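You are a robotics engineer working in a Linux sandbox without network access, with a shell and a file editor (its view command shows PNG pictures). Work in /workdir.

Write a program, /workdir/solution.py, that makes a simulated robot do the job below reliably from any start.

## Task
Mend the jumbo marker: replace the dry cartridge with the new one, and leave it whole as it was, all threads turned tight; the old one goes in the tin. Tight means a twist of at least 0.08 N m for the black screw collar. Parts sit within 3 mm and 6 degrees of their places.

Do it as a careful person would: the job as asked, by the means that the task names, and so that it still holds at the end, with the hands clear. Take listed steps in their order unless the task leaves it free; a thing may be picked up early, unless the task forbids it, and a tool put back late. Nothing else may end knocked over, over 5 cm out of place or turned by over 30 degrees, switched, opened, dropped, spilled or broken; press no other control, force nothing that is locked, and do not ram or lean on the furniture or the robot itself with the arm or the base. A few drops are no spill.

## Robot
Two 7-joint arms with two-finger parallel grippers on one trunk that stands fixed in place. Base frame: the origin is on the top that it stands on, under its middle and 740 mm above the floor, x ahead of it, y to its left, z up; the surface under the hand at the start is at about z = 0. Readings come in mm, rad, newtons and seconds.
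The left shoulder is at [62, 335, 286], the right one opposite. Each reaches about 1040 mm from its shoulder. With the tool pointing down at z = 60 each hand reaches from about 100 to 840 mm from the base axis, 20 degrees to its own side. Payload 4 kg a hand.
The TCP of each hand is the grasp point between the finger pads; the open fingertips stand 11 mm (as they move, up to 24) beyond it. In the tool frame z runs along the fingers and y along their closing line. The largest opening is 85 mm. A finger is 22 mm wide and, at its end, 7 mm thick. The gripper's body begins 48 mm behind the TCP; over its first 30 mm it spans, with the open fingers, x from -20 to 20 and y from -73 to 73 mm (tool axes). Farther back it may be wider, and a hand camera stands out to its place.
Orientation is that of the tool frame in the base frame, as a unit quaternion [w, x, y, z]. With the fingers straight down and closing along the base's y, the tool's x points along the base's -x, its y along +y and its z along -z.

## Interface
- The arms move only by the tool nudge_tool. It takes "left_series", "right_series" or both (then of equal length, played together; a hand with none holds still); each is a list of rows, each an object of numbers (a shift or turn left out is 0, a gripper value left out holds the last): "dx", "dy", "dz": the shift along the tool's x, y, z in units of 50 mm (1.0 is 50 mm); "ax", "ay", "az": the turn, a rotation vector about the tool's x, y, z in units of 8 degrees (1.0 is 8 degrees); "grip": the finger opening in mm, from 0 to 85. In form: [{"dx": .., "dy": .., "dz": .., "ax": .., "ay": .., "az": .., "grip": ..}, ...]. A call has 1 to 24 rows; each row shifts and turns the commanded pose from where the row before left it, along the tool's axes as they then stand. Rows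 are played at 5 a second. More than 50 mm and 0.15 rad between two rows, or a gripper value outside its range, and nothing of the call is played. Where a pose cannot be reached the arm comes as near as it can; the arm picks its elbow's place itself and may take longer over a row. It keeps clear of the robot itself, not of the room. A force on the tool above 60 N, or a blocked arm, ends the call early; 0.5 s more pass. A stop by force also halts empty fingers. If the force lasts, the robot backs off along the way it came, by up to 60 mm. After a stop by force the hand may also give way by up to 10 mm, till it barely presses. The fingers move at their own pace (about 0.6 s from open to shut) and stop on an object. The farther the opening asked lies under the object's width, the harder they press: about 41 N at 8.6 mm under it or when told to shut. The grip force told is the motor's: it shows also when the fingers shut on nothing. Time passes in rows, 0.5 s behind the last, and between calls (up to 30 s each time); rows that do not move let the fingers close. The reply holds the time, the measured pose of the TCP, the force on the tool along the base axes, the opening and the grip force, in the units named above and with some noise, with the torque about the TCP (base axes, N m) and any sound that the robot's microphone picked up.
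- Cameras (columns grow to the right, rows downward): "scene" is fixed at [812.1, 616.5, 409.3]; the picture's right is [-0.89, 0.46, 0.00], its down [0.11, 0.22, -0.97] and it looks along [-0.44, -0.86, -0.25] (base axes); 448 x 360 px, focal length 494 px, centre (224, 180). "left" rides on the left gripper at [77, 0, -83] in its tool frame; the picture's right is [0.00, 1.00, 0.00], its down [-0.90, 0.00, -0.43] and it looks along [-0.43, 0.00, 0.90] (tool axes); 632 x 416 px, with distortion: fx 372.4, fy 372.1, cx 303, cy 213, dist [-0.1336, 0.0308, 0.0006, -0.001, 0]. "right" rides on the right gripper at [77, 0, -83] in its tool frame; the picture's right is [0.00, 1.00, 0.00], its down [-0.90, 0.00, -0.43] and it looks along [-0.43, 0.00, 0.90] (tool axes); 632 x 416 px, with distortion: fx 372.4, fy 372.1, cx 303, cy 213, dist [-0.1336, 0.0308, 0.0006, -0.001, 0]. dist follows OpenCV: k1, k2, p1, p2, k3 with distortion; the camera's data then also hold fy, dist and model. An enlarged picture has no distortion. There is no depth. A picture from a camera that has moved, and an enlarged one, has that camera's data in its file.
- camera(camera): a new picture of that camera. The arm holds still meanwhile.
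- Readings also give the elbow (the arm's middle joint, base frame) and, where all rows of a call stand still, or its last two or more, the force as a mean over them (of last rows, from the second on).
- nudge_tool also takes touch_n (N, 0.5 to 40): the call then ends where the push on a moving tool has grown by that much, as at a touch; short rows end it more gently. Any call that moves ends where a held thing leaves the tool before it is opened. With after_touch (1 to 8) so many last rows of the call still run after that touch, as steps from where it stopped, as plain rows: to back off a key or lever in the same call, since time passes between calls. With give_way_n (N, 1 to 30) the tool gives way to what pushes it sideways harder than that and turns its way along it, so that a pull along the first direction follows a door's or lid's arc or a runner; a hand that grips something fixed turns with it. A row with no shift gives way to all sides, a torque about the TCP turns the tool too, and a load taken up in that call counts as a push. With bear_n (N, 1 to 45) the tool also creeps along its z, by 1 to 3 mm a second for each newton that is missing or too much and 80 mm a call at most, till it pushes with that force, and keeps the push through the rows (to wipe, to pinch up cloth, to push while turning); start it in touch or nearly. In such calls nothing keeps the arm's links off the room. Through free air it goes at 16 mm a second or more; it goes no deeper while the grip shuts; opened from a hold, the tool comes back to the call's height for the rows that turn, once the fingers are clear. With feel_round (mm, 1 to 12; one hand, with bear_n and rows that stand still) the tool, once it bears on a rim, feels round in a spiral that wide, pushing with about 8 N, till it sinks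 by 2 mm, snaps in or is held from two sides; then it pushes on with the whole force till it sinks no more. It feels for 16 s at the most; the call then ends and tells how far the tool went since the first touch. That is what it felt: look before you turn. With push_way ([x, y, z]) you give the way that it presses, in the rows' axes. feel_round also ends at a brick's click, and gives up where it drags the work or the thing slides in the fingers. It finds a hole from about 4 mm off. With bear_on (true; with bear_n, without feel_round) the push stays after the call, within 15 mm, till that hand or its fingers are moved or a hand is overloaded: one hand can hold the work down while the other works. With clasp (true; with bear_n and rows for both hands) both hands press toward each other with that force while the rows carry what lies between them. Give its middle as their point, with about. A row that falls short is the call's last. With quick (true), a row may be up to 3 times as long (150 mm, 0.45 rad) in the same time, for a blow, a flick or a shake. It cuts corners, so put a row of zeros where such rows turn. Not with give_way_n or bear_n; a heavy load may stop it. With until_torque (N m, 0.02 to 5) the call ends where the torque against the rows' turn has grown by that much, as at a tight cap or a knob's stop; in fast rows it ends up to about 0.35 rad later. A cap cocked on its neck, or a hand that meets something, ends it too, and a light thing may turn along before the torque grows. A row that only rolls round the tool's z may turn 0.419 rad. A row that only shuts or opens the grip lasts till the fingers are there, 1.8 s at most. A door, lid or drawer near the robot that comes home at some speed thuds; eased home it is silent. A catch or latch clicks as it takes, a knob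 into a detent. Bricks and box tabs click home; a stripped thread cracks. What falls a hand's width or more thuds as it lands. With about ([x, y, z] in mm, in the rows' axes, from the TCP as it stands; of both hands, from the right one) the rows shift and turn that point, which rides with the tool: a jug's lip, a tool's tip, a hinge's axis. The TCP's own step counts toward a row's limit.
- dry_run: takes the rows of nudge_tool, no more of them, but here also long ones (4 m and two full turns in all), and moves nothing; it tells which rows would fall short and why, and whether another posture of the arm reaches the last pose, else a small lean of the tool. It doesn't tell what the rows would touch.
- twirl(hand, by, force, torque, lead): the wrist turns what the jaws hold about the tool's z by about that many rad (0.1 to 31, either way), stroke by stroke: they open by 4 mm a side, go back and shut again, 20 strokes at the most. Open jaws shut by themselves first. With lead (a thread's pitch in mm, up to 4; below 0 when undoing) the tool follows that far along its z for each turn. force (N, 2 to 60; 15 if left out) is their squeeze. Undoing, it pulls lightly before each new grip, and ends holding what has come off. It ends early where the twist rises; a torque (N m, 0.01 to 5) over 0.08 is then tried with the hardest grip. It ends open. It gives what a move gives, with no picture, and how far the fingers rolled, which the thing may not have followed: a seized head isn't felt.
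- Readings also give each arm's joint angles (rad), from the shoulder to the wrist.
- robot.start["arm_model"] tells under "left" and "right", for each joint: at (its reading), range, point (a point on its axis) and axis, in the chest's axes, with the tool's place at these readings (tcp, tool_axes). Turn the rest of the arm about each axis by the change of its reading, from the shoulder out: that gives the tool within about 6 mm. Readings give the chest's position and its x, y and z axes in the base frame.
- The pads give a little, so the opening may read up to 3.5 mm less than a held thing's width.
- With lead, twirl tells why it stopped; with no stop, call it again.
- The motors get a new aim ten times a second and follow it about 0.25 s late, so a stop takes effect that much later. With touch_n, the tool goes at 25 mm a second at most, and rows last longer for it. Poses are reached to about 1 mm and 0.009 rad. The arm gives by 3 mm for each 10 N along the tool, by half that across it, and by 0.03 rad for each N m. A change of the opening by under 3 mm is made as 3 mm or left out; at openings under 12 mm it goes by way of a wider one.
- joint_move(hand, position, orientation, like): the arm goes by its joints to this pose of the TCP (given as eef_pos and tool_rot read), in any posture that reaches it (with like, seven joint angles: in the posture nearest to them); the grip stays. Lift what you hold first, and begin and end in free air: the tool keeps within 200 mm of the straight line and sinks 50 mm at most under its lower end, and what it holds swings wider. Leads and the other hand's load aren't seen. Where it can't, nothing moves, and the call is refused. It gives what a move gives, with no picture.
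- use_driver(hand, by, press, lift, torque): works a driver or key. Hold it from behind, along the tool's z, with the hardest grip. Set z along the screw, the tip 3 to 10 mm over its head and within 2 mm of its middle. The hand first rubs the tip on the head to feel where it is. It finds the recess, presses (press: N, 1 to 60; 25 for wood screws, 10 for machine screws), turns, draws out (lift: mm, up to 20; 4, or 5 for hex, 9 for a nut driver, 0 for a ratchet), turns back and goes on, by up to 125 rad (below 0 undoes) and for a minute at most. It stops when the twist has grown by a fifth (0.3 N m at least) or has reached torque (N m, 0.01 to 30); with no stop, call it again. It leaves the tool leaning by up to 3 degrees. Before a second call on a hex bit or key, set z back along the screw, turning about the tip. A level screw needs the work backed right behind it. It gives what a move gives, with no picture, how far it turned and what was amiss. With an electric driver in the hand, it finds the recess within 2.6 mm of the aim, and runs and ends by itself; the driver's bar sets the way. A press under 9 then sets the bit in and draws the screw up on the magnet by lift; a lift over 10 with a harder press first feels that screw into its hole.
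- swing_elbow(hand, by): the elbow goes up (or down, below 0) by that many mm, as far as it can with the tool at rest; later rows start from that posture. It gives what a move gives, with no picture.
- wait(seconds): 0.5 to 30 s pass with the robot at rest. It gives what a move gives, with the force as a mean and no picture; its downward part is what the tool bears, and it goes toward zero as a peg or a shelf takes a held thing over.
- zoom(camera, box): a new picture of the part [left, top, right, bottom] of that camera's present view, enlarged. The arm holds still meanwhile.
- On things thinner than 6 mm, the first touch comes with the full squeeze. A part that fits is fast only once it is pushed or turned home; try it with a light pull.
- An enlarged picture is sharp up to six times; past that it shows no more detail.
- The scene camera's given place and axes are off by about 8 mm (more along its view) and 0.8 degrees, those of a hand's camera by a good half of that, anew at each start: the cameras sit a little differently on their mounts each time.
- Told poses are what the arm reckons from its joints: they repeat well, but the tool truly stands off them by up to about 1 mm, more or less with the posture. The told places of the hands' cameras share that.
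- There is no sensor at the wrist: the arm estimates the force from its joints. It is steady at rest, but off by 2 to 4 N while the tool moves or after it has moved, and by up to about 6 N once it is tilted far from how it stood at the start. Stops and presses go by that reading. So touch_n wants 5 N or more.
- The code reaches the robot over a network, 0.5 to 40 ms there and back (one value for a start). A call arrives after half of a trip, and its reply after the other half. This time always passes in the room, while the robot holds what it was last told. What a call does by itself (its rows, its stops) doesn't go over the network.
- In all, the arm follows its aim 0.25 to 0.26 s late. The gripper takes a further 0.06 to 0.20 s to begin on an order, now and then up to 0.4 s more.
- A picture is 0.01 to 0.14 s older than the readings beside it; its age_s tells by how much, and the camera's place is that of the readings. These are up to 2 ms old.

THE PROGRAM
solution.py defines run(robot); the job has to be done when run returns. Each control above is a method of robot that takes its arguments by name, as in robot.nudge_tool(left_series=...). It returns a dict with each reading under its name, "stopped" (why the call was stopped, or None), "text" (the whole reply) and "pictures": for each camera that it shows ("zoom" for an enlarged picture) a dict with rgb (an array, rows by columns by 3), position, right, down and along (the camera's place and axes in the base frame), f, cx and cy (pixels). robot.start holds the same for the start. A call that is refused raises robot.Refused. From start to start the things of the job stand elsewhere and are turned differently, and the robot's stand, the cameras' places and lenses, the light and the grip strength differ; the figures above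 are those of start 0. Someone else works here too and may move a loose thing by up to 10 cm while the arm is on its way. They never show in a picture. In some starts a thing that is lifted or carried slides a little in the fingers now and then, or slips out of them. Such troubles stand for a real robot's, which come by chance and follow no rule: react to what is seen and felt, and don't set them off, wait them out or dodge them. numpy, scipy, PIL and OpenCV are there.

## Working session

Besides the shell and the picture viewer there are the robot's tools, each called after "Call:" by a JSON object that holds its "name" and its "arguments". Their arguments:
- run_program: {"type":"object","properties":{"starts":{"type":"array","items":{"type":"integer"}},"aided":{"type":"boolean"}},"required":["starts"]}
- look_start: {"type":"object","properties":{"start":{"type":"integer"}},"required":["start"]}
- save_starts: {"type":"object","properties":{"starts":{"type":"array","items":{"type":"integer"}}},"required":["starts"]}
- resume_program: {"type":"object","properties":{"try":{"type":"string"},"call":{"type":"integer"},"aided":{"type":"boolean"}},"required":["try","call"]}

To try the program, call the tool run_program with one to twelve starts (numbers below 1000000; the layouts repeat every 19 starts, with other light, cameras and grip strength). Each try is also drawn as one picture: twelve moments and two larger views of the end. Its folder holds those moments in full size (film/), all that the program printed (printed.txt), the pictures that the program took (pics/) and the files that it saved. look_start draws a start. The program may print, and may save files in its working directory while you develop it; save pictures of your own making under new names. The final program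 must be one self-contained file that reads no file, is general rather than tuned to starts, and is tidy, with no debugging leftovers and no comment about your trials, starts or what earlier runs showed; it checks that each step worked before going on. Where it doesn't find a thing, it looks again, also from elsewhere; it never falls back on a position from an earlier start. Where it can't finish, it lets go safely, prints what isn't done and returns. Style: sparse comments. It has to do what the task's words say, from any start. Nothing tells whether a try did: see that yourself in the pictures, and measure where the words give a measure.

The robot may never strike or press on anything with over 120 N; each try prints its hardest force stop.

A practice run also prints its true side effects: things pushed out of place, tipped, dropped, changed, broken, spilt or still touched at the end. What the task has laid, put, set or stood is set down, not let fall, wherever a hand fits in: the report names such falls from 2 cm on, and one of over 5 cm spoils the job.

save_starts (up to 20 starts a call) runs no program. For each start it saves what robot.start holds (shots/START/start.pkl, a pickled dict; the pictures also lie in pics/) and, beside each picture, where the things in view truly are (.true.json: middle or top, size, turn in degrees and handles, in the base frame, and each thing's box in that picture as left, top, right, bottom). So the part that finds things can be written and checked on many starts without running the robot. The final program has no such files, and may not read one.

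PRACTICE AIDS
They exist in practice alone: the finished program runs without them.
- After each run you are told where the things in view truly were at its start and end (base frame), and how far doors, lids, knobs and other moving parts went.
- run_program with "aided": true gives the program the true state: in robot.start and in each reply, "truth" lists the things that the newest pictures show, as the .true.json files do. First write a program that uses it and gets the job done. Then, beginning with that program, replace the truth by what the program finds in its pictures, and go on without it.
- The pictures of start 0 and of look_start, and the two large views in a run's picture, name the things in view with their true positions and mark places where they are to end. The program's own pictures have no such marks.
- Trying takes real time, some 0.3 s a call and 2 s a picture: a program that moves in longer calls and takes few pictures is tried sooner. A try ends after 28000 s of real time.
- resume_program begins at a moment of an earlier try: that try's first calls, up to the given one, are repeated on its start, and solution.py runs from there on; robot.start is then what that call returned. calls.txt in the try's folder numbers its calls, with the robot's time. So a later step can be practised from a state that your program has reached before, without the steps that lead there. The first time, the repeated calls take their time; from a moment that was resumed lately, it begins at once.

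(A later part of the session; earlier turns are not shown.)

View /workdir/check_moved.png

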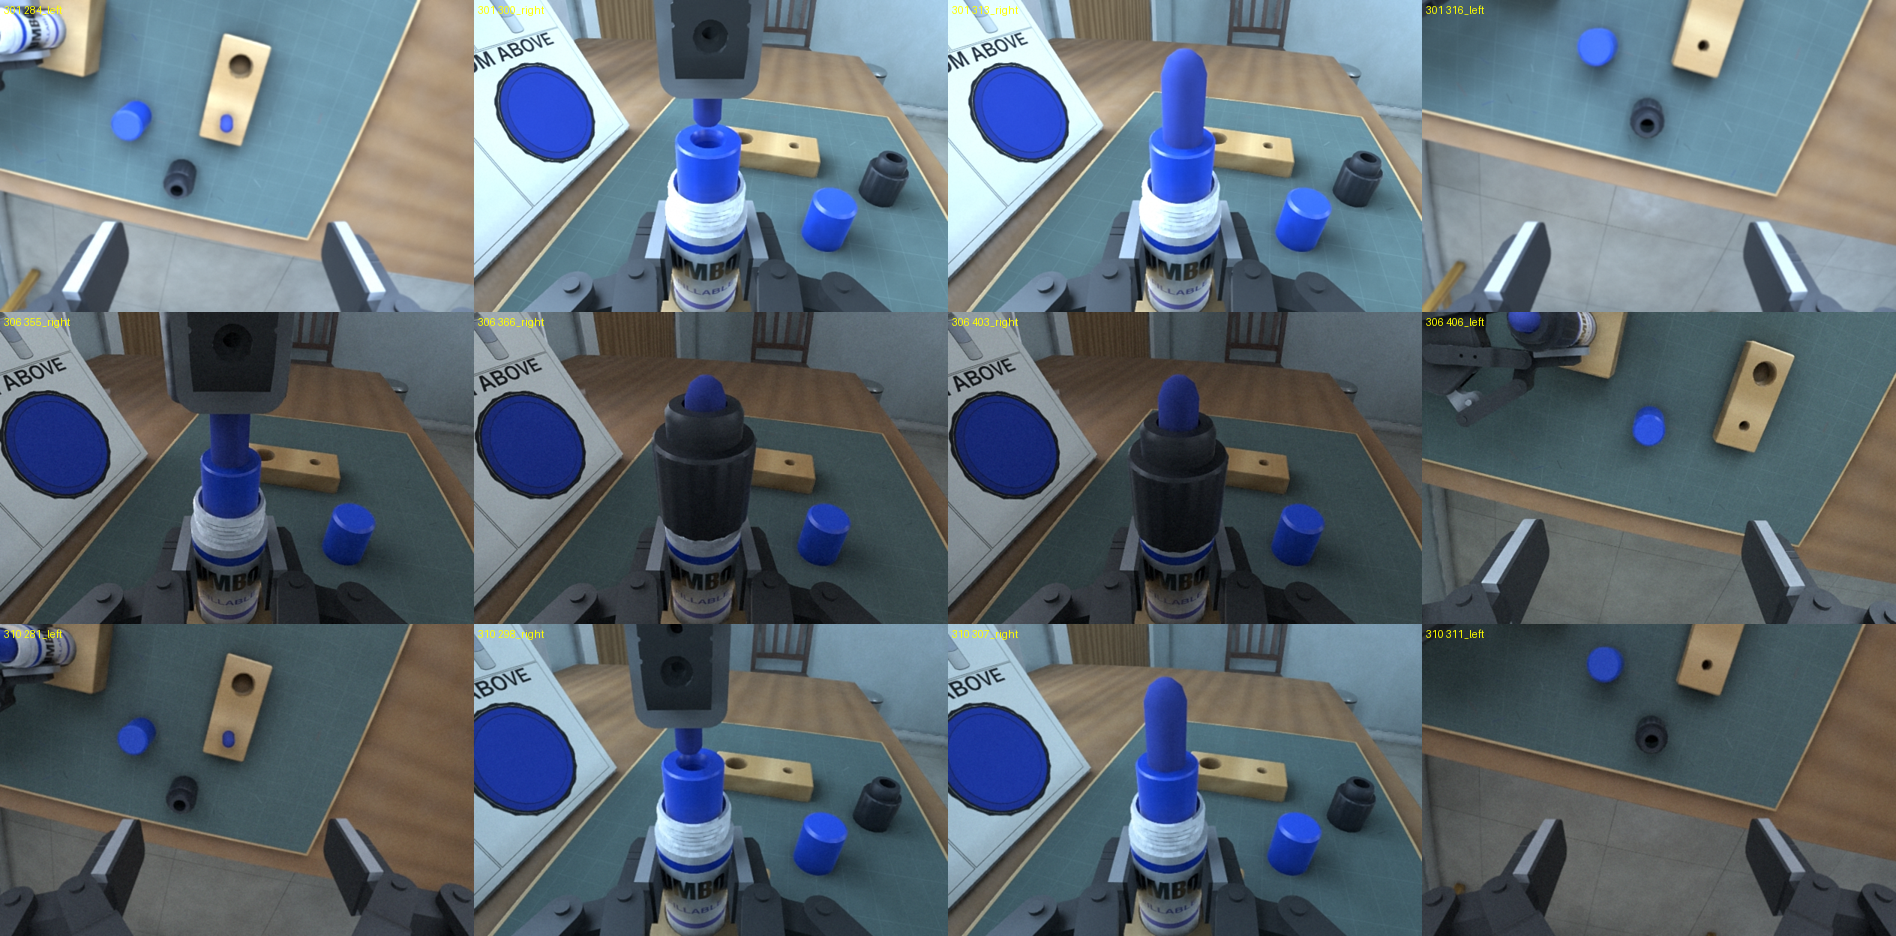

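```bash
cd /workdir; python3 - <<'E'
from PIL import Image, ImageDraw
import json, numpy as np, importlib.util
spec=importlib.util.spec_from_file_location('s','solution.py'); S=importlib.util.module_from_spec(spec); spec.loader.exec_module(S)
rows={301:['316_left','339_left'],306:['406_left','429_left'],310:['311_left','333_left']}
W,H=632,416
im=Image.new('RGB',(W*3,H*2))
for c,(s,ns) in enumerate(rows.items()):
    for r,n in enumerate(ns):
        p=Image.open(f'runs/042_start{s}/pics/{n}.png').convert('RGB')
        ImageDraw.Draw(p).text((4,4),f'{s} {n}',fill=(255,255,0))
        im.paste(p,(c*W,r*H))
im.save('check_moved2.png')
E
rm -rf __pycache__/solution*
```

```text
(no output)
```

View /workdir/check_moved2.png

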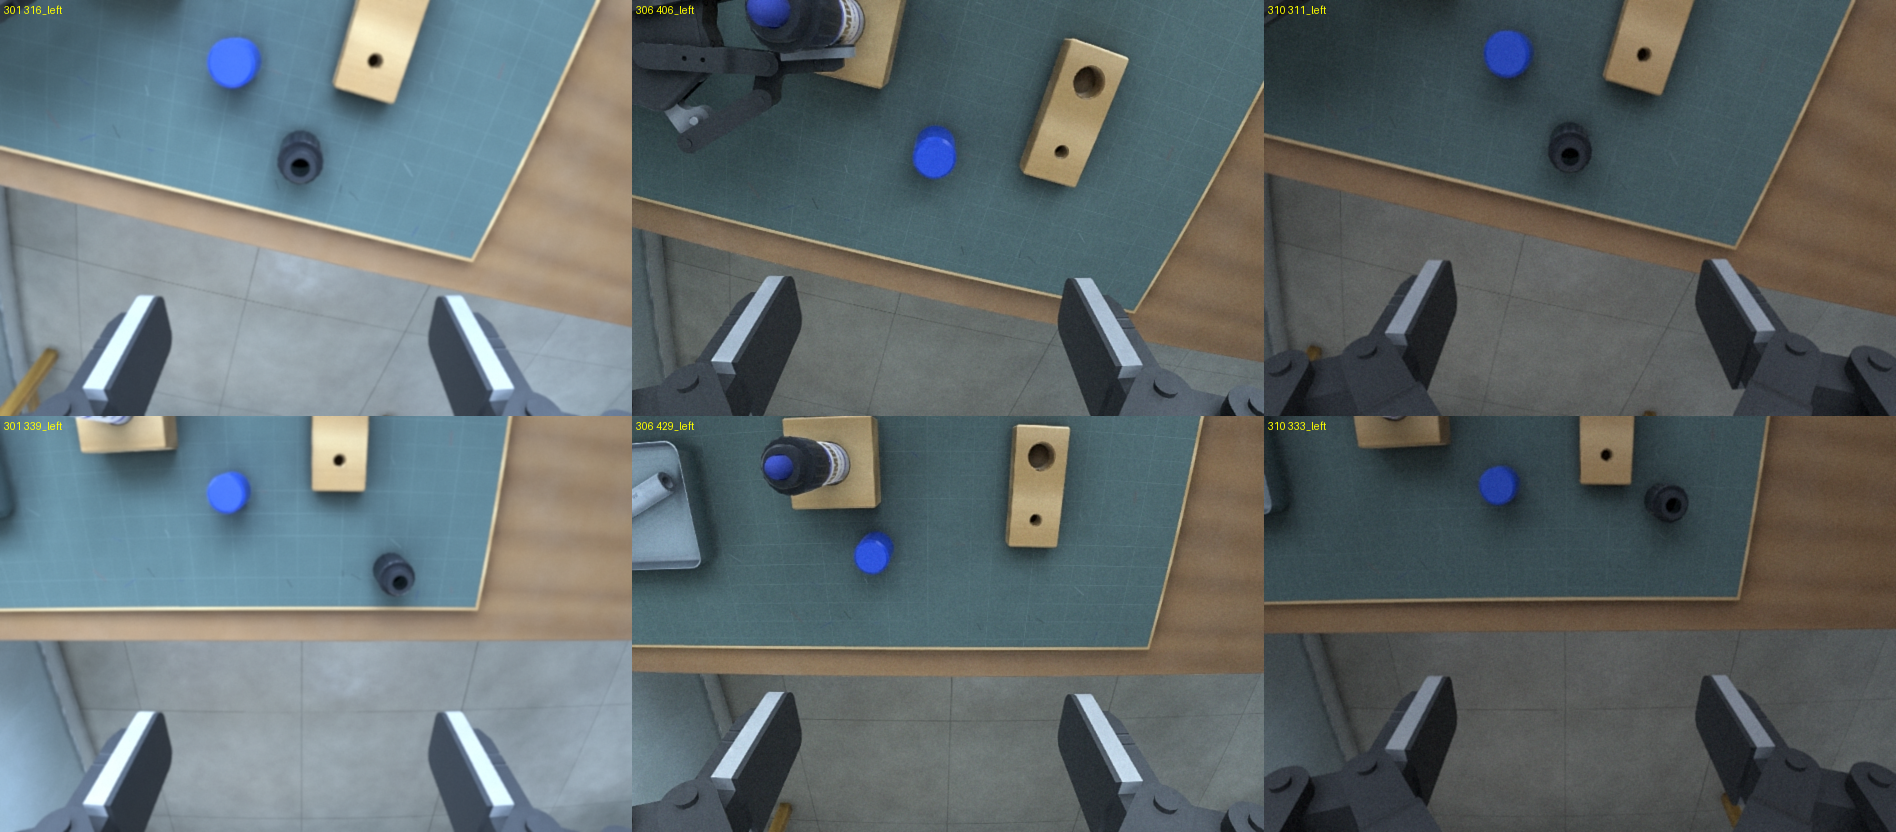

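Call:
{"name": "run_program", "arguments": {"starts": [312,313,314,315,316,317,318,319,320,321,322,323]}}

```text
start 312: the program ran to its end; ended at 608 s after 460 calls; force stops 0; side effects: none; picture: runs/043_start312/film.png
truly, at the start (base frame, mm): cartridge middle [424.0, 170.0, 69.0], turned 90.0 degrees; black screw collar middle [430.0, 0.0, 122.0], turned 90.0 degrees; jumbo marker cap middle [430.0, 0.0, 150.0], turned 90.0 degrees; tin top [460.0, -210.0, 13.0], turned 90.0 degrees; tin middle [460.0, -210.0, 23.0], turned 90.0 degrees; jumbo marker barrel middle [430.0, 0.0, 63.0], turned 90.0 degrees; jumbo marker leaflet middle [174.0, -28.0, 133.0], turned 88.0 degrees; refill work board middle [460.0, 0.0, 22.0], turned 90.0 degrees
truly, at the end (base frame, mm): black screw collar middle [430.0, 0.0, 122.0], turned -156.0 degrees; jumbo marker cap middle [430.0, 0.0, 150.0], turned 90.0 degrees; dry cartridge middle [462.0, -206.0, 23.0], turned 23.0 degrees; tin top [460.0, -210.0, 13.0], turned 90.0 degrees; jumbo marker barrel middle [430.0, 0.0, 63.0], turned 88.0 degrees; tin middle [460.0, -210.0, 23.0], turned 90.0 degrees; refill work board middle [460.0, 0.0, 22.0], turned 90.0 degrees; jumbo marker leaflet middle [174.0, -28.0, 133.0], turned 88.0 degrees

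start 313: the program ran to its end; ended at 512 s after 376 calls; force stops 0; side effects: none; picture: runs/043_start313/film.png
truly, at the start (base frame, mm): cartridge middle [424.0, 170.0, 69.0], turned 90.0 degrees; black screw collar middle [430.0, 0.0, 122.0], turned 90.0 degrees; jumbo marker cap middle [430.0, 0.0, 150.0], turned 90.0 degrees; tin top [460.0, -210.0, 13.0], turned 90.0 degrees; tin middle [460.0, -210.0, 23.0], turned 90.0 degrees; jumbo marker barrel middle [430.0, 0.0, 63.0], turned 90.0 degrees; jumbo marker leaflet middle [172.0, 25.0, 133.0], turned 92.0 degrees; refill work board middle [460.0, 0.0, 22.0], turned 90.0 degrees
truly, at the end (base frame, mm): black screw collar middle [430.0, 0.0, 122.0], turned -150.0 degrees; jumbo marker cap middle [430.0, 0.0, 150.0], turned 91.0 degrees; dry cartridge middle [461.0, -210.0, 23.0], turned 22.0 degrees; tin top [460.0, -210.0, 13.0], turned 90.0 degrees; jumbo marker barrel middle [430.0, 0.0, 63.0], turned 90.0 degrees; tin middle [460.0, -210.0, 23.0], turned 90.0 degrees; refill work board middle [460.0, 0.0, 22.0], turned 90.0 degrees; jumbo marker leaflet middle [172.0, 25.0, 133.0], turned 92.0 degrees

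start 314: the program ran to its end; ended at 498 s after 391 calls; force stops 0; side effects: none; picture: runs/043_start314/film.png
truly, at the start (base frame, mm): cartridge middle [424.0, 170.0, 69.0], turned 90.0 degrees; black screw collar middle [430.0, 0.0, 122.0], turned 90.0 degrees; jumbo marker cap middle [430.0, 0.0, 150.0], turned 90.0 degrees; tin top [460.0, -210.0, 13.0], turned 90.0 degrees; jumbo marker barrel middle [430.0, 0.0, 63.0], turned 90.0 degrees; refill work board middle [460.0, 0.0, 22.0], turned 90.0 degrees; jumbo marker leaflet middle [185.0, -15.0, 133.0], turned 89.0 degrees; tin middle [460.0, -210.0, 23.0], turned 90.0 degrees
truly, at the end (base frame, mm): black screw collar middle [430.0, -1.0, 122.0], turned -153.0 degrees; jumbo marker cap middle [430.0, -1.0, 150.0], turned 90.0 degrees; dry cartridge middle [460.0, -208.0, 23.0], turned 22.0 degrees; tin top [460.0, -211.0, 13.0], turned 90.0 degrees; jumbo marker barrel middle [430.0, -1.0, 63.0], turned 88.0 degrees; tin middle [460.0, -211.0, 23.0], turned 90.0 degrees; refill work board middle [460.0, -1.0, 22.0], turned 90.0 degrees; jumbo marker leaflet middle [185.0, -15.0, 133.0], turned 89.0 degrees

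start 315: the program ran to its end; ended at 510 s after 388 calls; force stops 0; side effects: none; picture: runs/043_start315/film.png
truly, at the start (base frame, mm): cartridge middle [424.0, 220.0, 69.0], turned 90.0 degrees; black screw collar middle [430.0, 50.0, 122.0], turned 90.0 degrees; jumbo marker cap middle [430.0, 50.0, 150.0], turned 90.0 degrees; tin top [460.0, -160.0, 13.0], turned 90.0 degrees; jumbo marker barrel middle [430.0, 50.0, 63.0], turned 90.0 degrees; jumbo marker leaflet middle [179.0, -51.0, 133.0], turned 94.0 degrees; tin middle [460.0, -160.0, 23.0], turned 90.0 degrees; refill work board middle [460.0, 50.0, 22.0], turned 90.0 degrees
truly, at the end (base frame, mm): black screw collar middle [431.0, 50.0, 122.0], turned -153.0 degrees; jumbo marker cap middle [431.0, 50.0, 150.0], turned 90.0 degrees; dry cartridge middle [461.0, -161.0, 23.0], turned 22.0 degrees; tin top [460.0, -160.0, 13.0], turned 90.0 degrees; jumbo marker barrel middle [431.0, 50.0, 63.0], turned 88.0 degrees; tin middle [460.0, -160.0, 23.0], turned 90.0 degrees; refill work board middle [460.0, 50.0, 22.0], turned 90.0 degrees; jumbo marker leaflet middle [179.0, -51.0, 133.0], turned 94.0 degrees

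start 316: the program ran to its end; ended at 503 s after 379 calls; force stops 0; side effects: none; picture: runs/043_start316/film.png
truly, at the start (base frame, mm): cartridge middle [424.0, 120.0, 69.0], turned 90.0 degrees; black screw collar middle [430.0, -50.0, 122.0], turned 90.0 degrees; jumbo marker cap middle [430.0, -50.0, 150.0], turned 90.0 degrees; tin top [460.0, -260.0, 13.0], turned 90.0 degrees; tin middle [460.0, -260.0, 23.0], turned 90.0 degrees; jumbo marker leaflet middle [181.0, 7.0, 133.0], turned 93.0 degrees; jumbo marker barrel middle [430.0, -50.0, 63.0], turned 90.0 degrees; refill work board middle [460.0, -50.0, 22.0], turned 90.0 degrees
truly, at the end (base frame, mm): black screw collar middle [430.0, -51.0, 122.0], turned -153.0 degrees; jumbo marker cap middle [430.0, -51.0, 150.0], turned 90.0 degrees; dry cartridge middle [457.0, -260.0, 23.0], turned 22.0 degrees; tin top [460.0, -260.0, 13.0], turned 90.0 degrees; jumbo marker barrel middle [430.0, -51.0, 63.0], turned 88.0 degrees; tin middle [460.0, -260.0, 23.0], turned 90.0 degrees; refill work board middle [460.0, -50.0, 22.0], turned 90.0 degrees; jumbo marker leaflet middle [181.0, 7.0, 133.0], turned 93.0 degrees

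start 317: the program ran to its end; ended at 512 s after 391 calls; force stops 0; side effects: none; picture: runs/043_start317/film.png
truly, at the start (base frame, mm): cartridge middle [424.0, 170.0, 69.0], turned 90.0 degrees; black screw collar middle [430.0, 0.0, 122.0], turned 90.0 degrees; jumbo marker cap middle [430.0, 0.0, 150.0], turned 90.0 degrees; tin top [460.0, -210.0, 13.0], turned 90.0 degrees; jumbo marker barrel middle [430.0, 0.0, 63.0], turned 90.0 degrees; refill work board middle [460.0, 0.0, 22.0], turned 90.0 degrees; jumbo marker leaflet middle [189.0, -6.0, 133.0], turned 90.0 degrees; tin middle [460.0, -210.0, 23.0], turned 90.0 degrees
truly, at the end (base frame, mm): black screw collar middle [429.0, -1.0, 122.0], turned -152.0 degrees; jumbo marker cap middle [429.0, -1.0, 150.0], turned 90.0 degrees; dry cartridge middle [467.0, -209.0, 23.0], turned -162.0 degrees; tin top [459.0, -211.0, 13.0], turned 90.0 degrees; jumbo marker barrel middle [429.0, -1.0, 63.0], turned 89.0 degrees; tin middle [459.0, -211.0, 23.0], turned 90.0 degrees; refill work board middle [459.0, -1.0, 22.0], turned 90.0 degrees; jumbo marker leaflet middle [189.0, -6.0, 133.0], turned 90.0 degrees

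start 318: the program ran to its end; ended at 489 s after 374 calls; force stops 0; side effects: none; picture: runs/043_start318/film.png
truly, at the start (base frame, mm): cartridge middle [424.0, 170.0, 69.0], turned 90.0 degrees; black screw collar middle [430.0, 0.0, 122.0], turned 90.0 degrees; jumbo marker cap middle [430.0, 0.0, 150.0], turned 90.0 degrees; tin top [460.0, -210.0, 13.0], turned 90.0 degrees; jumbo marker barrel middle [430.0, 0.0, 63.0], turned 90.0 degrees; jumbo marker leaflet middle [179.0, 12.0, 133.0], turned 90.0 degrees; tin middle [460.0, -210.0, 23.0], turned 90.0 degrees; refill work board middle [460.0, 0.0, 22.0], turned 90.0 degrees
truly, at the end (base frame, mm): black screw collar middle [430.0, -1.0, 122.0], turned -154.0 degrees; jumbo marker cap middle [430.0, -1.0, 150.0], turned 90.0 degrees; dry cartridge middle [463.0, -209.0, 23.0], turned 22.0 degrees; tin top [460.0, -210.0, 13.0], turned 90.0 degrees; jumbo marker barrel middle [430.0, -1.0, 63.0], turned 86.0 degrees; tin middle [460.0, -210.0, 23.0], turned 90.0 degrees; refill work board middle [460.0, 0.0, 22.0], turned 90.0 degrees; jumbo marker leaflet middle [179.0, 12.0, 133.0], turned 90.0 degrees

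start 319: the program ran to its end; ended at 497 s after 383 calls; force stops 0; side effects: none; picture: runs/043_start319/film.png
truly, at the start (base frame, mm): cartridge middle [424.0, 170.0, 69.0], turned 90.0 degrees; black screw collar middle [430.0, 0.0, 122.0], turned 90.0 degrees; jumbo marker cap middle [430.0, 0.0, 150.0], turned 90.0 degrees; tin top [460.0, -210.0, 13.0], turned 90.0 degrees; jumbo marker barrel middle [430.0, 0.0, 63.0], turned 90.0 degrees; refill work board middle [460.0, 0.0, 22.0], turned 90.0 degrees; jumbo marker leaflet middle [177.0, 16.0, 133.0], turned 93.0 degrees; tin middle [460.0, -210.0, 23.0], turned 90.0 degrees
truly, at the end (base frame, mm): black screw collar middle [430.0, -1.0, 122.0], turned -152.0 degrees; jumbo marker cap middle [430.0, -1.0, 150.0], turned 91.0 degrees; dry cartridge middle [459.0, -209.0, 23.0], turned 23.0 degrees; tin top [460.0, -210.0, 13.0], turned 90.0 degrees; jumbo marker barrel middle [430.0, -1.0, 63.0], turned 88.0 degrees; tin middle [460.0, -210.0, 23.0], turned 90.0 degrees; refill work board middle [460.0, 0.0, 22.0], turned 90.0 degrees; jumbo marker leaflet middle [177.0, 16.0, 133.0], turned 93.0 degrees

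start 320: the program ran to its end; ended at 503 s after 386 calls; force stops 0; side effects: none; picture: runs/043_start320/film.png
truly, at the start (base frame, mm): cartridge middle [424.0, 170.0, 69.0], turned 90.0 degrees; black screw collar middle [430.0, 0.0, 122.0], turned 90.0 degrees; jumbo marker cap middle [430.0, 0.0, 150.0], turned 90.0 degrees; tin top [460.0, -210.0, 13.0], turned 90.0 degrees; jumbo marker barrel middle [430.0, 0.0, 63.0], turned 90.0 degrees; jumbo marker leaflet middle [175.0, -2.0, 133.0], turned 88.0 degrees; refill work board middle [460.0, 0.0, 22.0], turned 90.0 degrees; tin middle [460.0, -210.0, 23.0], turned 90.0 degrees
truly, at the end (base frame, mm): black screw collar middle [431.0, 0.0, 122.0], turned -152.0 degrees; jumbo marker cap middle [431.0, 0.0, 150.0], turned 90.0 degrees; dry cartridge middle [457.0, -209.0, 23.0], turned 22.0 degrees; tin top [461.0, -210.0, 13.0], turned 90.0 degrees; jumbo marker barrel middle [431.0, 0.0, 63.0], turned 88.0 degrees; tin middle [461.0, -210.0, 23.0], turned 90.0 degrees; refill work board middle [461.0, 0.0, 22.0], turned 90.0 degrees; jumbo marker leaflet middle [175.0, -2.0, 133.0], turned 88.0 degrees

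start 321: the program ran to its end; ended at 755 s after 588 calls; force stops 0; side effects: none; picture: runs/043_start321/film.png
truly, at the start (base frame, mm): cartridge middle [491.0, 174.0, 69.0], turned 45.0 degrees; black screw collar middle [375.0, 49.0, 122.0], turned 45.0 degrees; jumbo marker cap middle [375.0, 49.0, 150.0], turned 45.0 degrees; tin top [247.0, -120.0, 13.0], turned 45.0 degrees; jumbo marker leaflet middle [273.0, 300.0, 133.0], turned 42.0 degrees; jumbo marker barrel middle [375.0, 49.0, 63.0], turned 45.0 degrees; refill work board middle [396.0, 28.0, 22.0], turned 45.0 degrees; tin middle [247.0, -120.0, 23.0], turned 45.0 degrees
truly, at the end (base frame, mm): cartridge middle [374.0, 49.0, 74.0], turned 35.0 degrees; felt nib middle [373.0, 48.0, 138.0], turned 137.0 degrees; black screw collar middle [374.0, 49.0, 122.0], turned 151.0 degrees; jumbo marker cap middle [374.0, 49.0, 150.0], turned 46.0 degrees; dry cartridge middle [247.0, -118.0, 23.0], turned -26.0 degrees; tin top [247.0, -121.0, 13.0], turned 45.0 degrees; jumbo marker barrel middle [374.0, 49.0, 63.0], turned 33.0 degrees; refill work board middle [395.0, 28.0, 22.0], turned 45.0 degrees; tin middle [247.0, -121.0, 23.0], turned 45.0 degrees; jumbo marker leaflet middle [273.0, 300.0, 133.0], turned 42.0 degrees

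start 322: the program ran to its end; ended at 500 s after 388 calls; force stops 0; side effects: none; picture: runs/043_start322/film.png
truly, at the start (base frame, mm): cartridge middle [424.0, 120.0, 69.0], turned 90.0 degrees; black screw collar middle [430.0, -50.0, 122.0], turned 90.0 degrees; jumbo marker cap middle [430.0, -50.0, 150.0], turned 90.0 degrees; tin top [460.0, -260.0, 13.0], turned 90.0 degrees; tin middle [460.0, -260.0, 23.0], turned 90.0 degrees; jumbo marker leaflet middle [180.0, 2.0, 133.0], turned 92.0 degrees; jumbo marker barrel middle [430.0, -50.0, 63.0], turned 90.0 degrees; refill work board middle [460.0, -50.0, 22.0], turned 90.0 degrees
truly, at the end (base frame, mm): black screw collar middle [429.0, -51.0, 122.0], turned -153.0 degrees; jumbo marker cap middle [429.0, -51.0, 150.0], turned 90.0 degrees; dry cartridge middle [459.0, -258.0, 23.0], turned 22.0 degrees; tin top [459.0, -260.0, 13.0], turned 90.0 degrees; jumbo marker barrel middle [429.0, -51.0, 63.0], turned 88.0 degrees; tin middle [459.0, -260.0, 23.0], turned 90.0 degrees; refill work board middle [459.0, -50.0, 22.0], turned 90.0 degrees; jumbo marker leaflet middle [180.0, 2.0, 133.0], turned 92.0 degrees

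start 323: the program ran to its end; ended at 511 s after 370 calls; force stops 0; side effects: none; picture: runs/043_start323/film.png
truly, at the start (base frame, mm): cartridge middle [424.0, 170.0, 69.0], turned 90.0 degrees; black screw collar middle [430.0, 0.0, 122.0], turned 90.0 degrees; jumbo marker cap middle [430.0, 0.0, 150.0], turned 90.0 degrees; tin top [460.0, -210.0, 13.0], turned 90.0 degrees; jumbo marker barrel middle [430.0, 0.0, 63.0], turned 90.0 degrees; tin middle [460.0, -210.0, 23.0], turned 90.0 degrees; refill work board middle [460.0, 0.0, 22.0], turned 90.0 degrees; jumbo marker leaflet middle [184.0, -44.0, 133.0], turned 92.0 degrees
truly, at the end (base frame, mm): black screw collar middle [431.0, 0.0, 122.0], turned -149.0 degrees; jumbo marker cap middle [431.0, 0.0, 150.0], turned 90.0 degrees; dry cartridge middle [460.0, -206.0, 23.0], turned 22.0 degrees; tin top [460.0, -210.0, 13.0], turned 90.0 degrees; jumbo marker barrel middle [431.0, 0.0, 63.0], turned 90.0 degrees; tin middle [460.0, -210.0, 23.0], turned 90.0 degrees; refill work board middle [461.0, 0.0, 22.0], turned 90.0 degrees; jumbo marker leaflet middle [184.0, -44.0, 133.0], turned 92.0 degrees
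```

```bash
cd /workdir; md5sum solution.py final.py; for d in runs/043_start3*; do echo "== $d printed: $(wc -c < $d/printed.txt)"; cat $d/printed.txt; awk '{print $4}' $d/calls.txt | sort | uniq -c | tr '\n' ' '; echo; done; ls runs/043_start321/pics | grep png | tr '\n' ' '; echo; ls runs/043_start312/pics | grep png | tr '\n' ' '
```

```text
9d26a38f39fb823183234f6a423d3a3f  solution.py
9d26a38f39fb823183234f6a423d3a3f  final.py
== runs/043_start312 printed: 0
     74 camera      67 dry_run       5 joint_move     308 nudge_tool       2 twirl       4 zoom 
== runs/043_start313 printed: 0
     61 camera      51 dry_run       2 joint_move     259 nudge_tool       3 twirl 
== runs/043_start314 printed: 0
     61 camera      51 dry_run       2 joint_move     275 nudge_tool       2 twirl 
== runs/043_start315 printed: 0
     61 camera      51 dry_run       2 joint_move     272 nudge_tool       2 twirl 
== runs/043_start316 printed: 0
     61 camera      51 dry_run       2 joint_move     263 nudge_tool       2 twirl 
== runs/043_start317 printed: 0
     61 camera      51 dry_run       2 joint_move     275 nudge_tool       2 twirl 
== runs/043_start318 printed: 0
     61 camera      51 dry_run       2 joint_move     258 nudge_tool       2 twirl 
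== runs/043_start319 printed: 0
     62 camera      51 dry_run       2 joint_move     266 nudge_tool       2 twirl 
== runs/043_start320 printed: 0
     61 camera      51 dry_run       2 joint_move     270 nudge_tool       2 twirl 
== runs/043_start321 printed: 0
     86 camera     103 dry_run       8 joint_move     377 nudge_tool       2 twirl      12 zoom 
== runs/043_start322 printed: 0
     61 camera      51 dry_run       2 joint_move     272 nudge_tool       2 twirl 
== runs/043_start323 printed: 0
     61 camera      51 dry_run       2 joint_move     253 nudge_tool       3 twirl 
000_left.png 000_right.png 000_scene.png 002_right.png 005_left.png 009_left.png 012_left.png 015_left.png 019_left.png 023_left.png 029_right.png 031_right.png 033_right.png 042_left.png 043_right.png 060_left.png 072_left.png 073_right.png 117_left.png 130_left.png 131_right.png 148_left.png 152_left.png 164_left.png 165_right.png 182_left.png 183_right.png 198_left.png 202_left.png 210_right.png 212_right.png 223_right.png 225_right.png 228_left.png 244_left.png 257_left.png 261_left.png 262_right.png 273_left.png 274_right.png 283_left.png 284_right.png 288_left.png 305_left.png 306_right.png 310_left.png 311_right.png 324_left.png 328_left.png 329_zoom.png 333_left.png 334_zoom.png 338_left.png 339_zoom.png 343_left.png 344_zoom.png 348_left.png 351_left.png 376_left.png 380_left.png 381_zoom.png 385_left.png 386_zoom.png 390_left.png 391_zoom.png 396_left.png 397_zoom.png 400_left.png 417_left.png 431_left.png 436_left.png 437_right.png 448_left.png 449_right.png 453_left.png 473_left.png 477_left.png 478_right.png 489_left.png 490_right.png 526_left.png 527_right.png 530_left.png 553_left.png 557_left.png 558_zoom.png 563_left.png 564_zoom.png 568_left.png 569_zoom.png 573_left.png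 574_zoom.png 578_left.png 589_left.png 602_left.png 606_left.png 607_right.png 618_left.png 619_right.png 628_left.png 629_right.png 
000_left.png 000_right.png 000_scene.png 002_right.png 005_left.png 009_left.png 012_left.png 015_left.png 019_left.png 023_left.png 029_right.png 031_right.png 033_right.png 043_left.png 044_right.png 060_left.png 071_left.png 072_right.png 114_left.png 126_left.png 127_right.png 142_left.png 145_left.png 156_left.png 157_right.png 173_left.png 174_right.png 190_left.png 194_left.png 203_right.png 205_right.png 215_right.png 217_right.png 221_left.png 235_left.png 248_left.png 252_left.png 253_right.png 264_left.png 265_right.png 275_left.png 276_right.png 279_left.png 291_left.png 296_left.png 297_right.png 306_left.png 307_right.png 310_left.png 333_left.png 337_left.png 338_zoom.png 342_left.png 343_zoom.png 347_left.png 348_zoom.png 352_left.png 353_zoom.png 359_left.png 370_left.png 382_left.png 388_left.png 389_right.png 395_left.png 399_left.png 400_right.png 404_left.png 410_left.png 411_right.png 421_left.png 422_right.png 456_left.png 457_right.png 460_left.png 473_left.png 476_left.png 477_right.png 488_left.png 489_right.png 497_left.png 498_right.png 
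```

View /workdir/runs/043_start321/film.png

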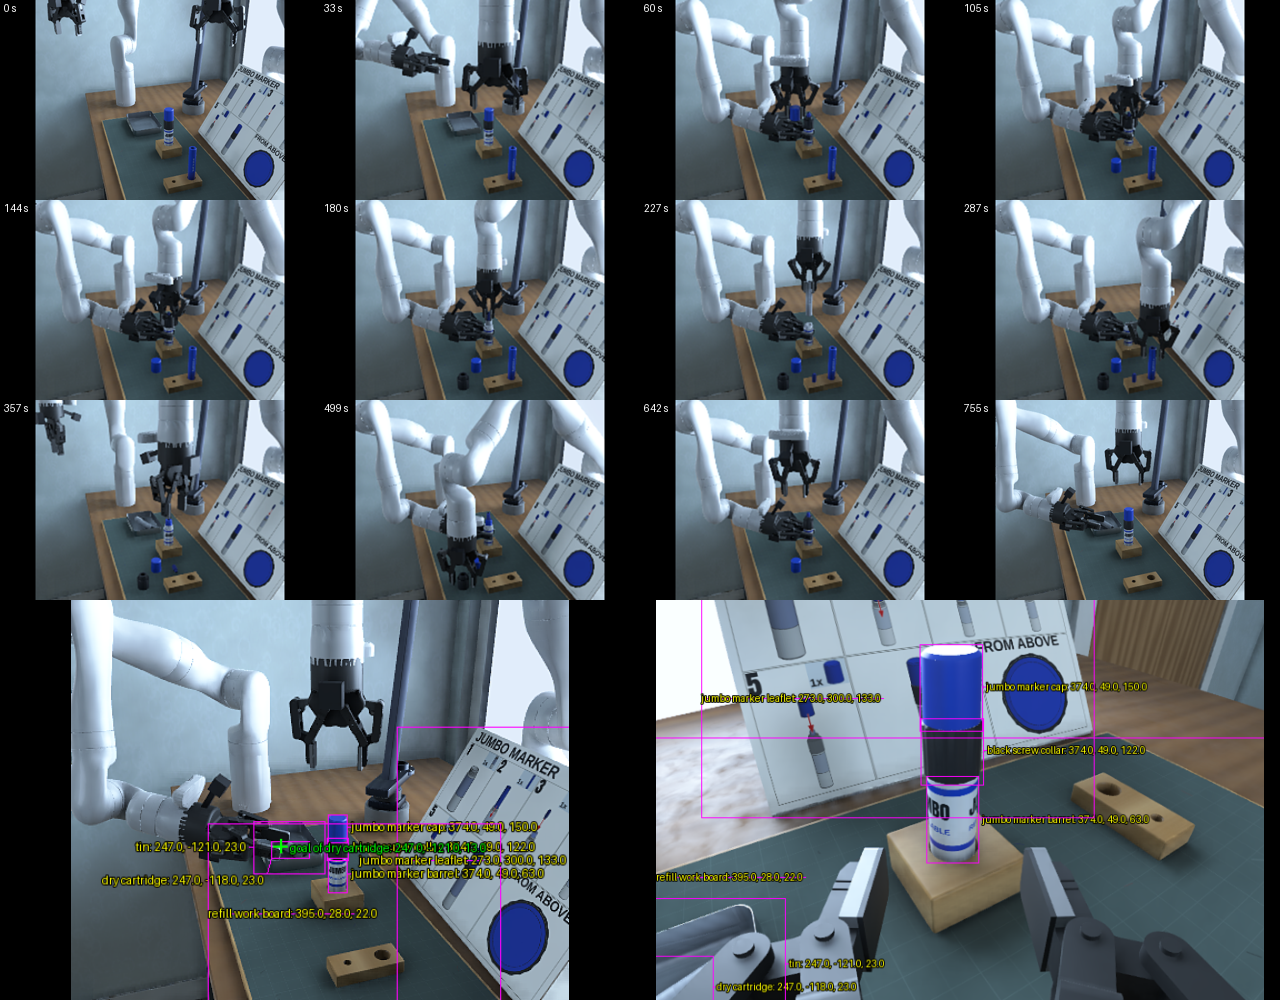

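View /workdir/runs/043_start312/film.png

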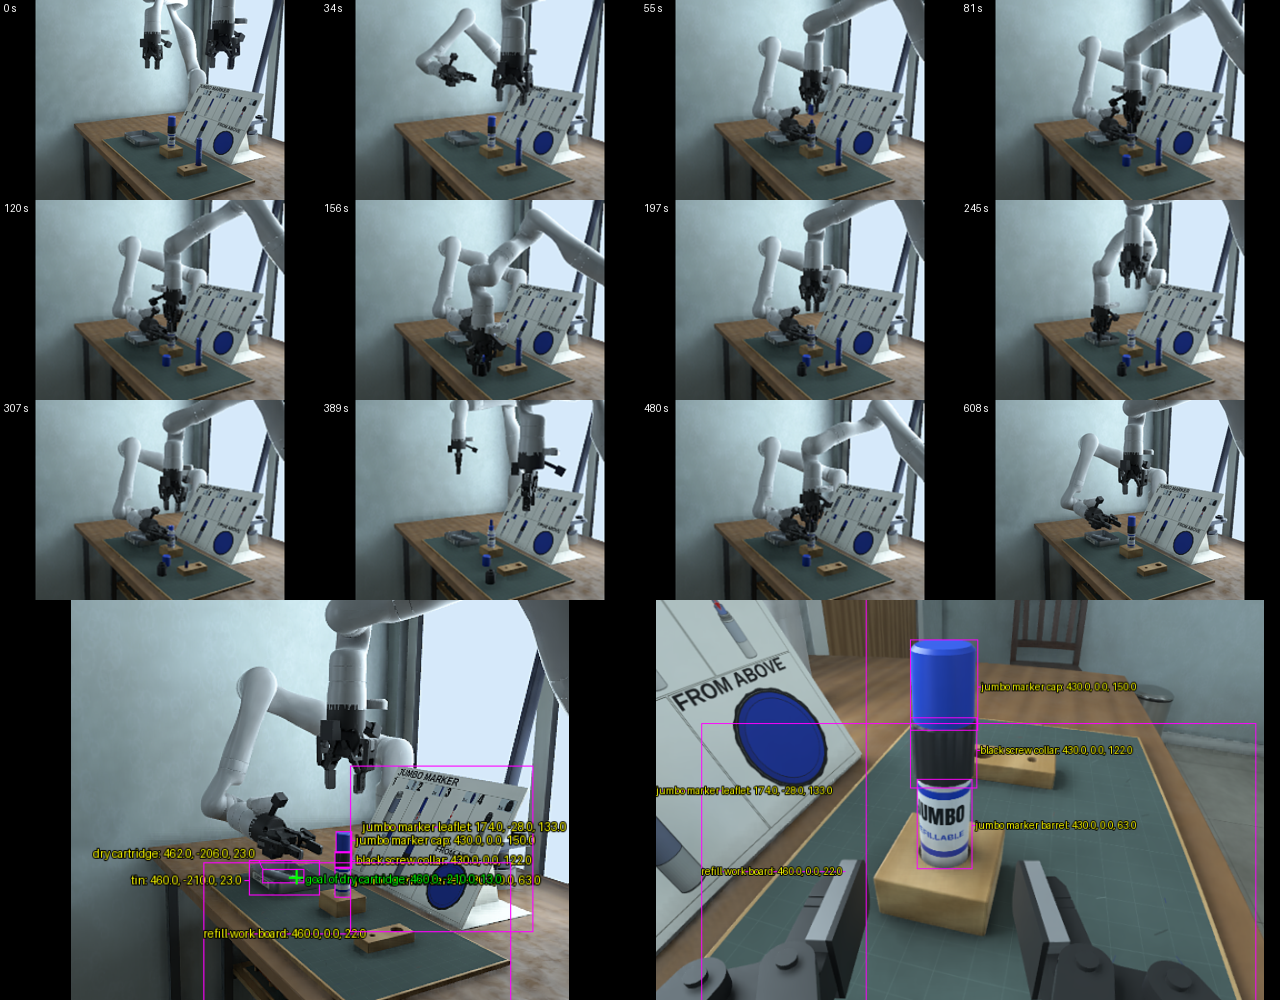

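```bash
cd /workdir; python3 - <<'E'
from PIL import Image, ImageDraw
rows=[(321,['288_left','305_left','306_right','324_left']),(321,['437_right','449_right','530_left','553_left']),(312,['310_left','333_left','382_left','389_right']),(312,['395_left','400_right','411_right','422_right'])]
W,H=474,312
im=Image.new('RGB',(W*4,H*4))
for r,(s,ns) in enumerate(rows):
    for c,n in enumerate(ns):
        p=Image.open(f'runs/043_start{s}/pics/{n}.png').convert('RGB').resize((W,H))
        ImageDraw.Draw(p).text((4,4),f'{s} {n}',fill=(255,255,0))
        im.paste(p,(c*W,r*H))
im.save('check_043.png')
# end views of all 24
import glob
fs=sorted(glob.glob('runs/04[23]_start3*/film.png'))
im=Image.new('RGB',(6*320,4*260))
for k,f in enumerate(fs):
    p=Image.open(f).convert('RGB').crop((760,600,1200,958)).resize((320,260))
    ImageDraw.Draw(p).text((4,4),f.split('/')[1],fill=(255,0,0))
    im.paste(p,((k%6)*320,(k//6)*260))
im.save('check_ends.png')
E
sed -n 280,300p runs/043_start321/calls.txt | tr '\n' ';'
```

```text
280 339.1 s dry_run;281 341.6 s nudge_tool;282 342.7 s nudge_tool;283 343.8 s nudge_tool;284 345.7 s nudge_tool;285 346.9 s joint_move;286 357.1 s joint_move;287 357.2 s dry_run;288 357.2 s dry_run;289 360.5 s nudge_tool;290 360.5 s camera;291 360.9 s dry_run;292 360.9 s dry_run;293 364.0 s nudge_tool;294 364.0 s camera;295 364.1 s zoom;296 364.2 s dry_run;297 364.2 s dry_run;298 367.3 s nudge_tool;299 367.3 s camera;300 367.4 s zoom;
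```

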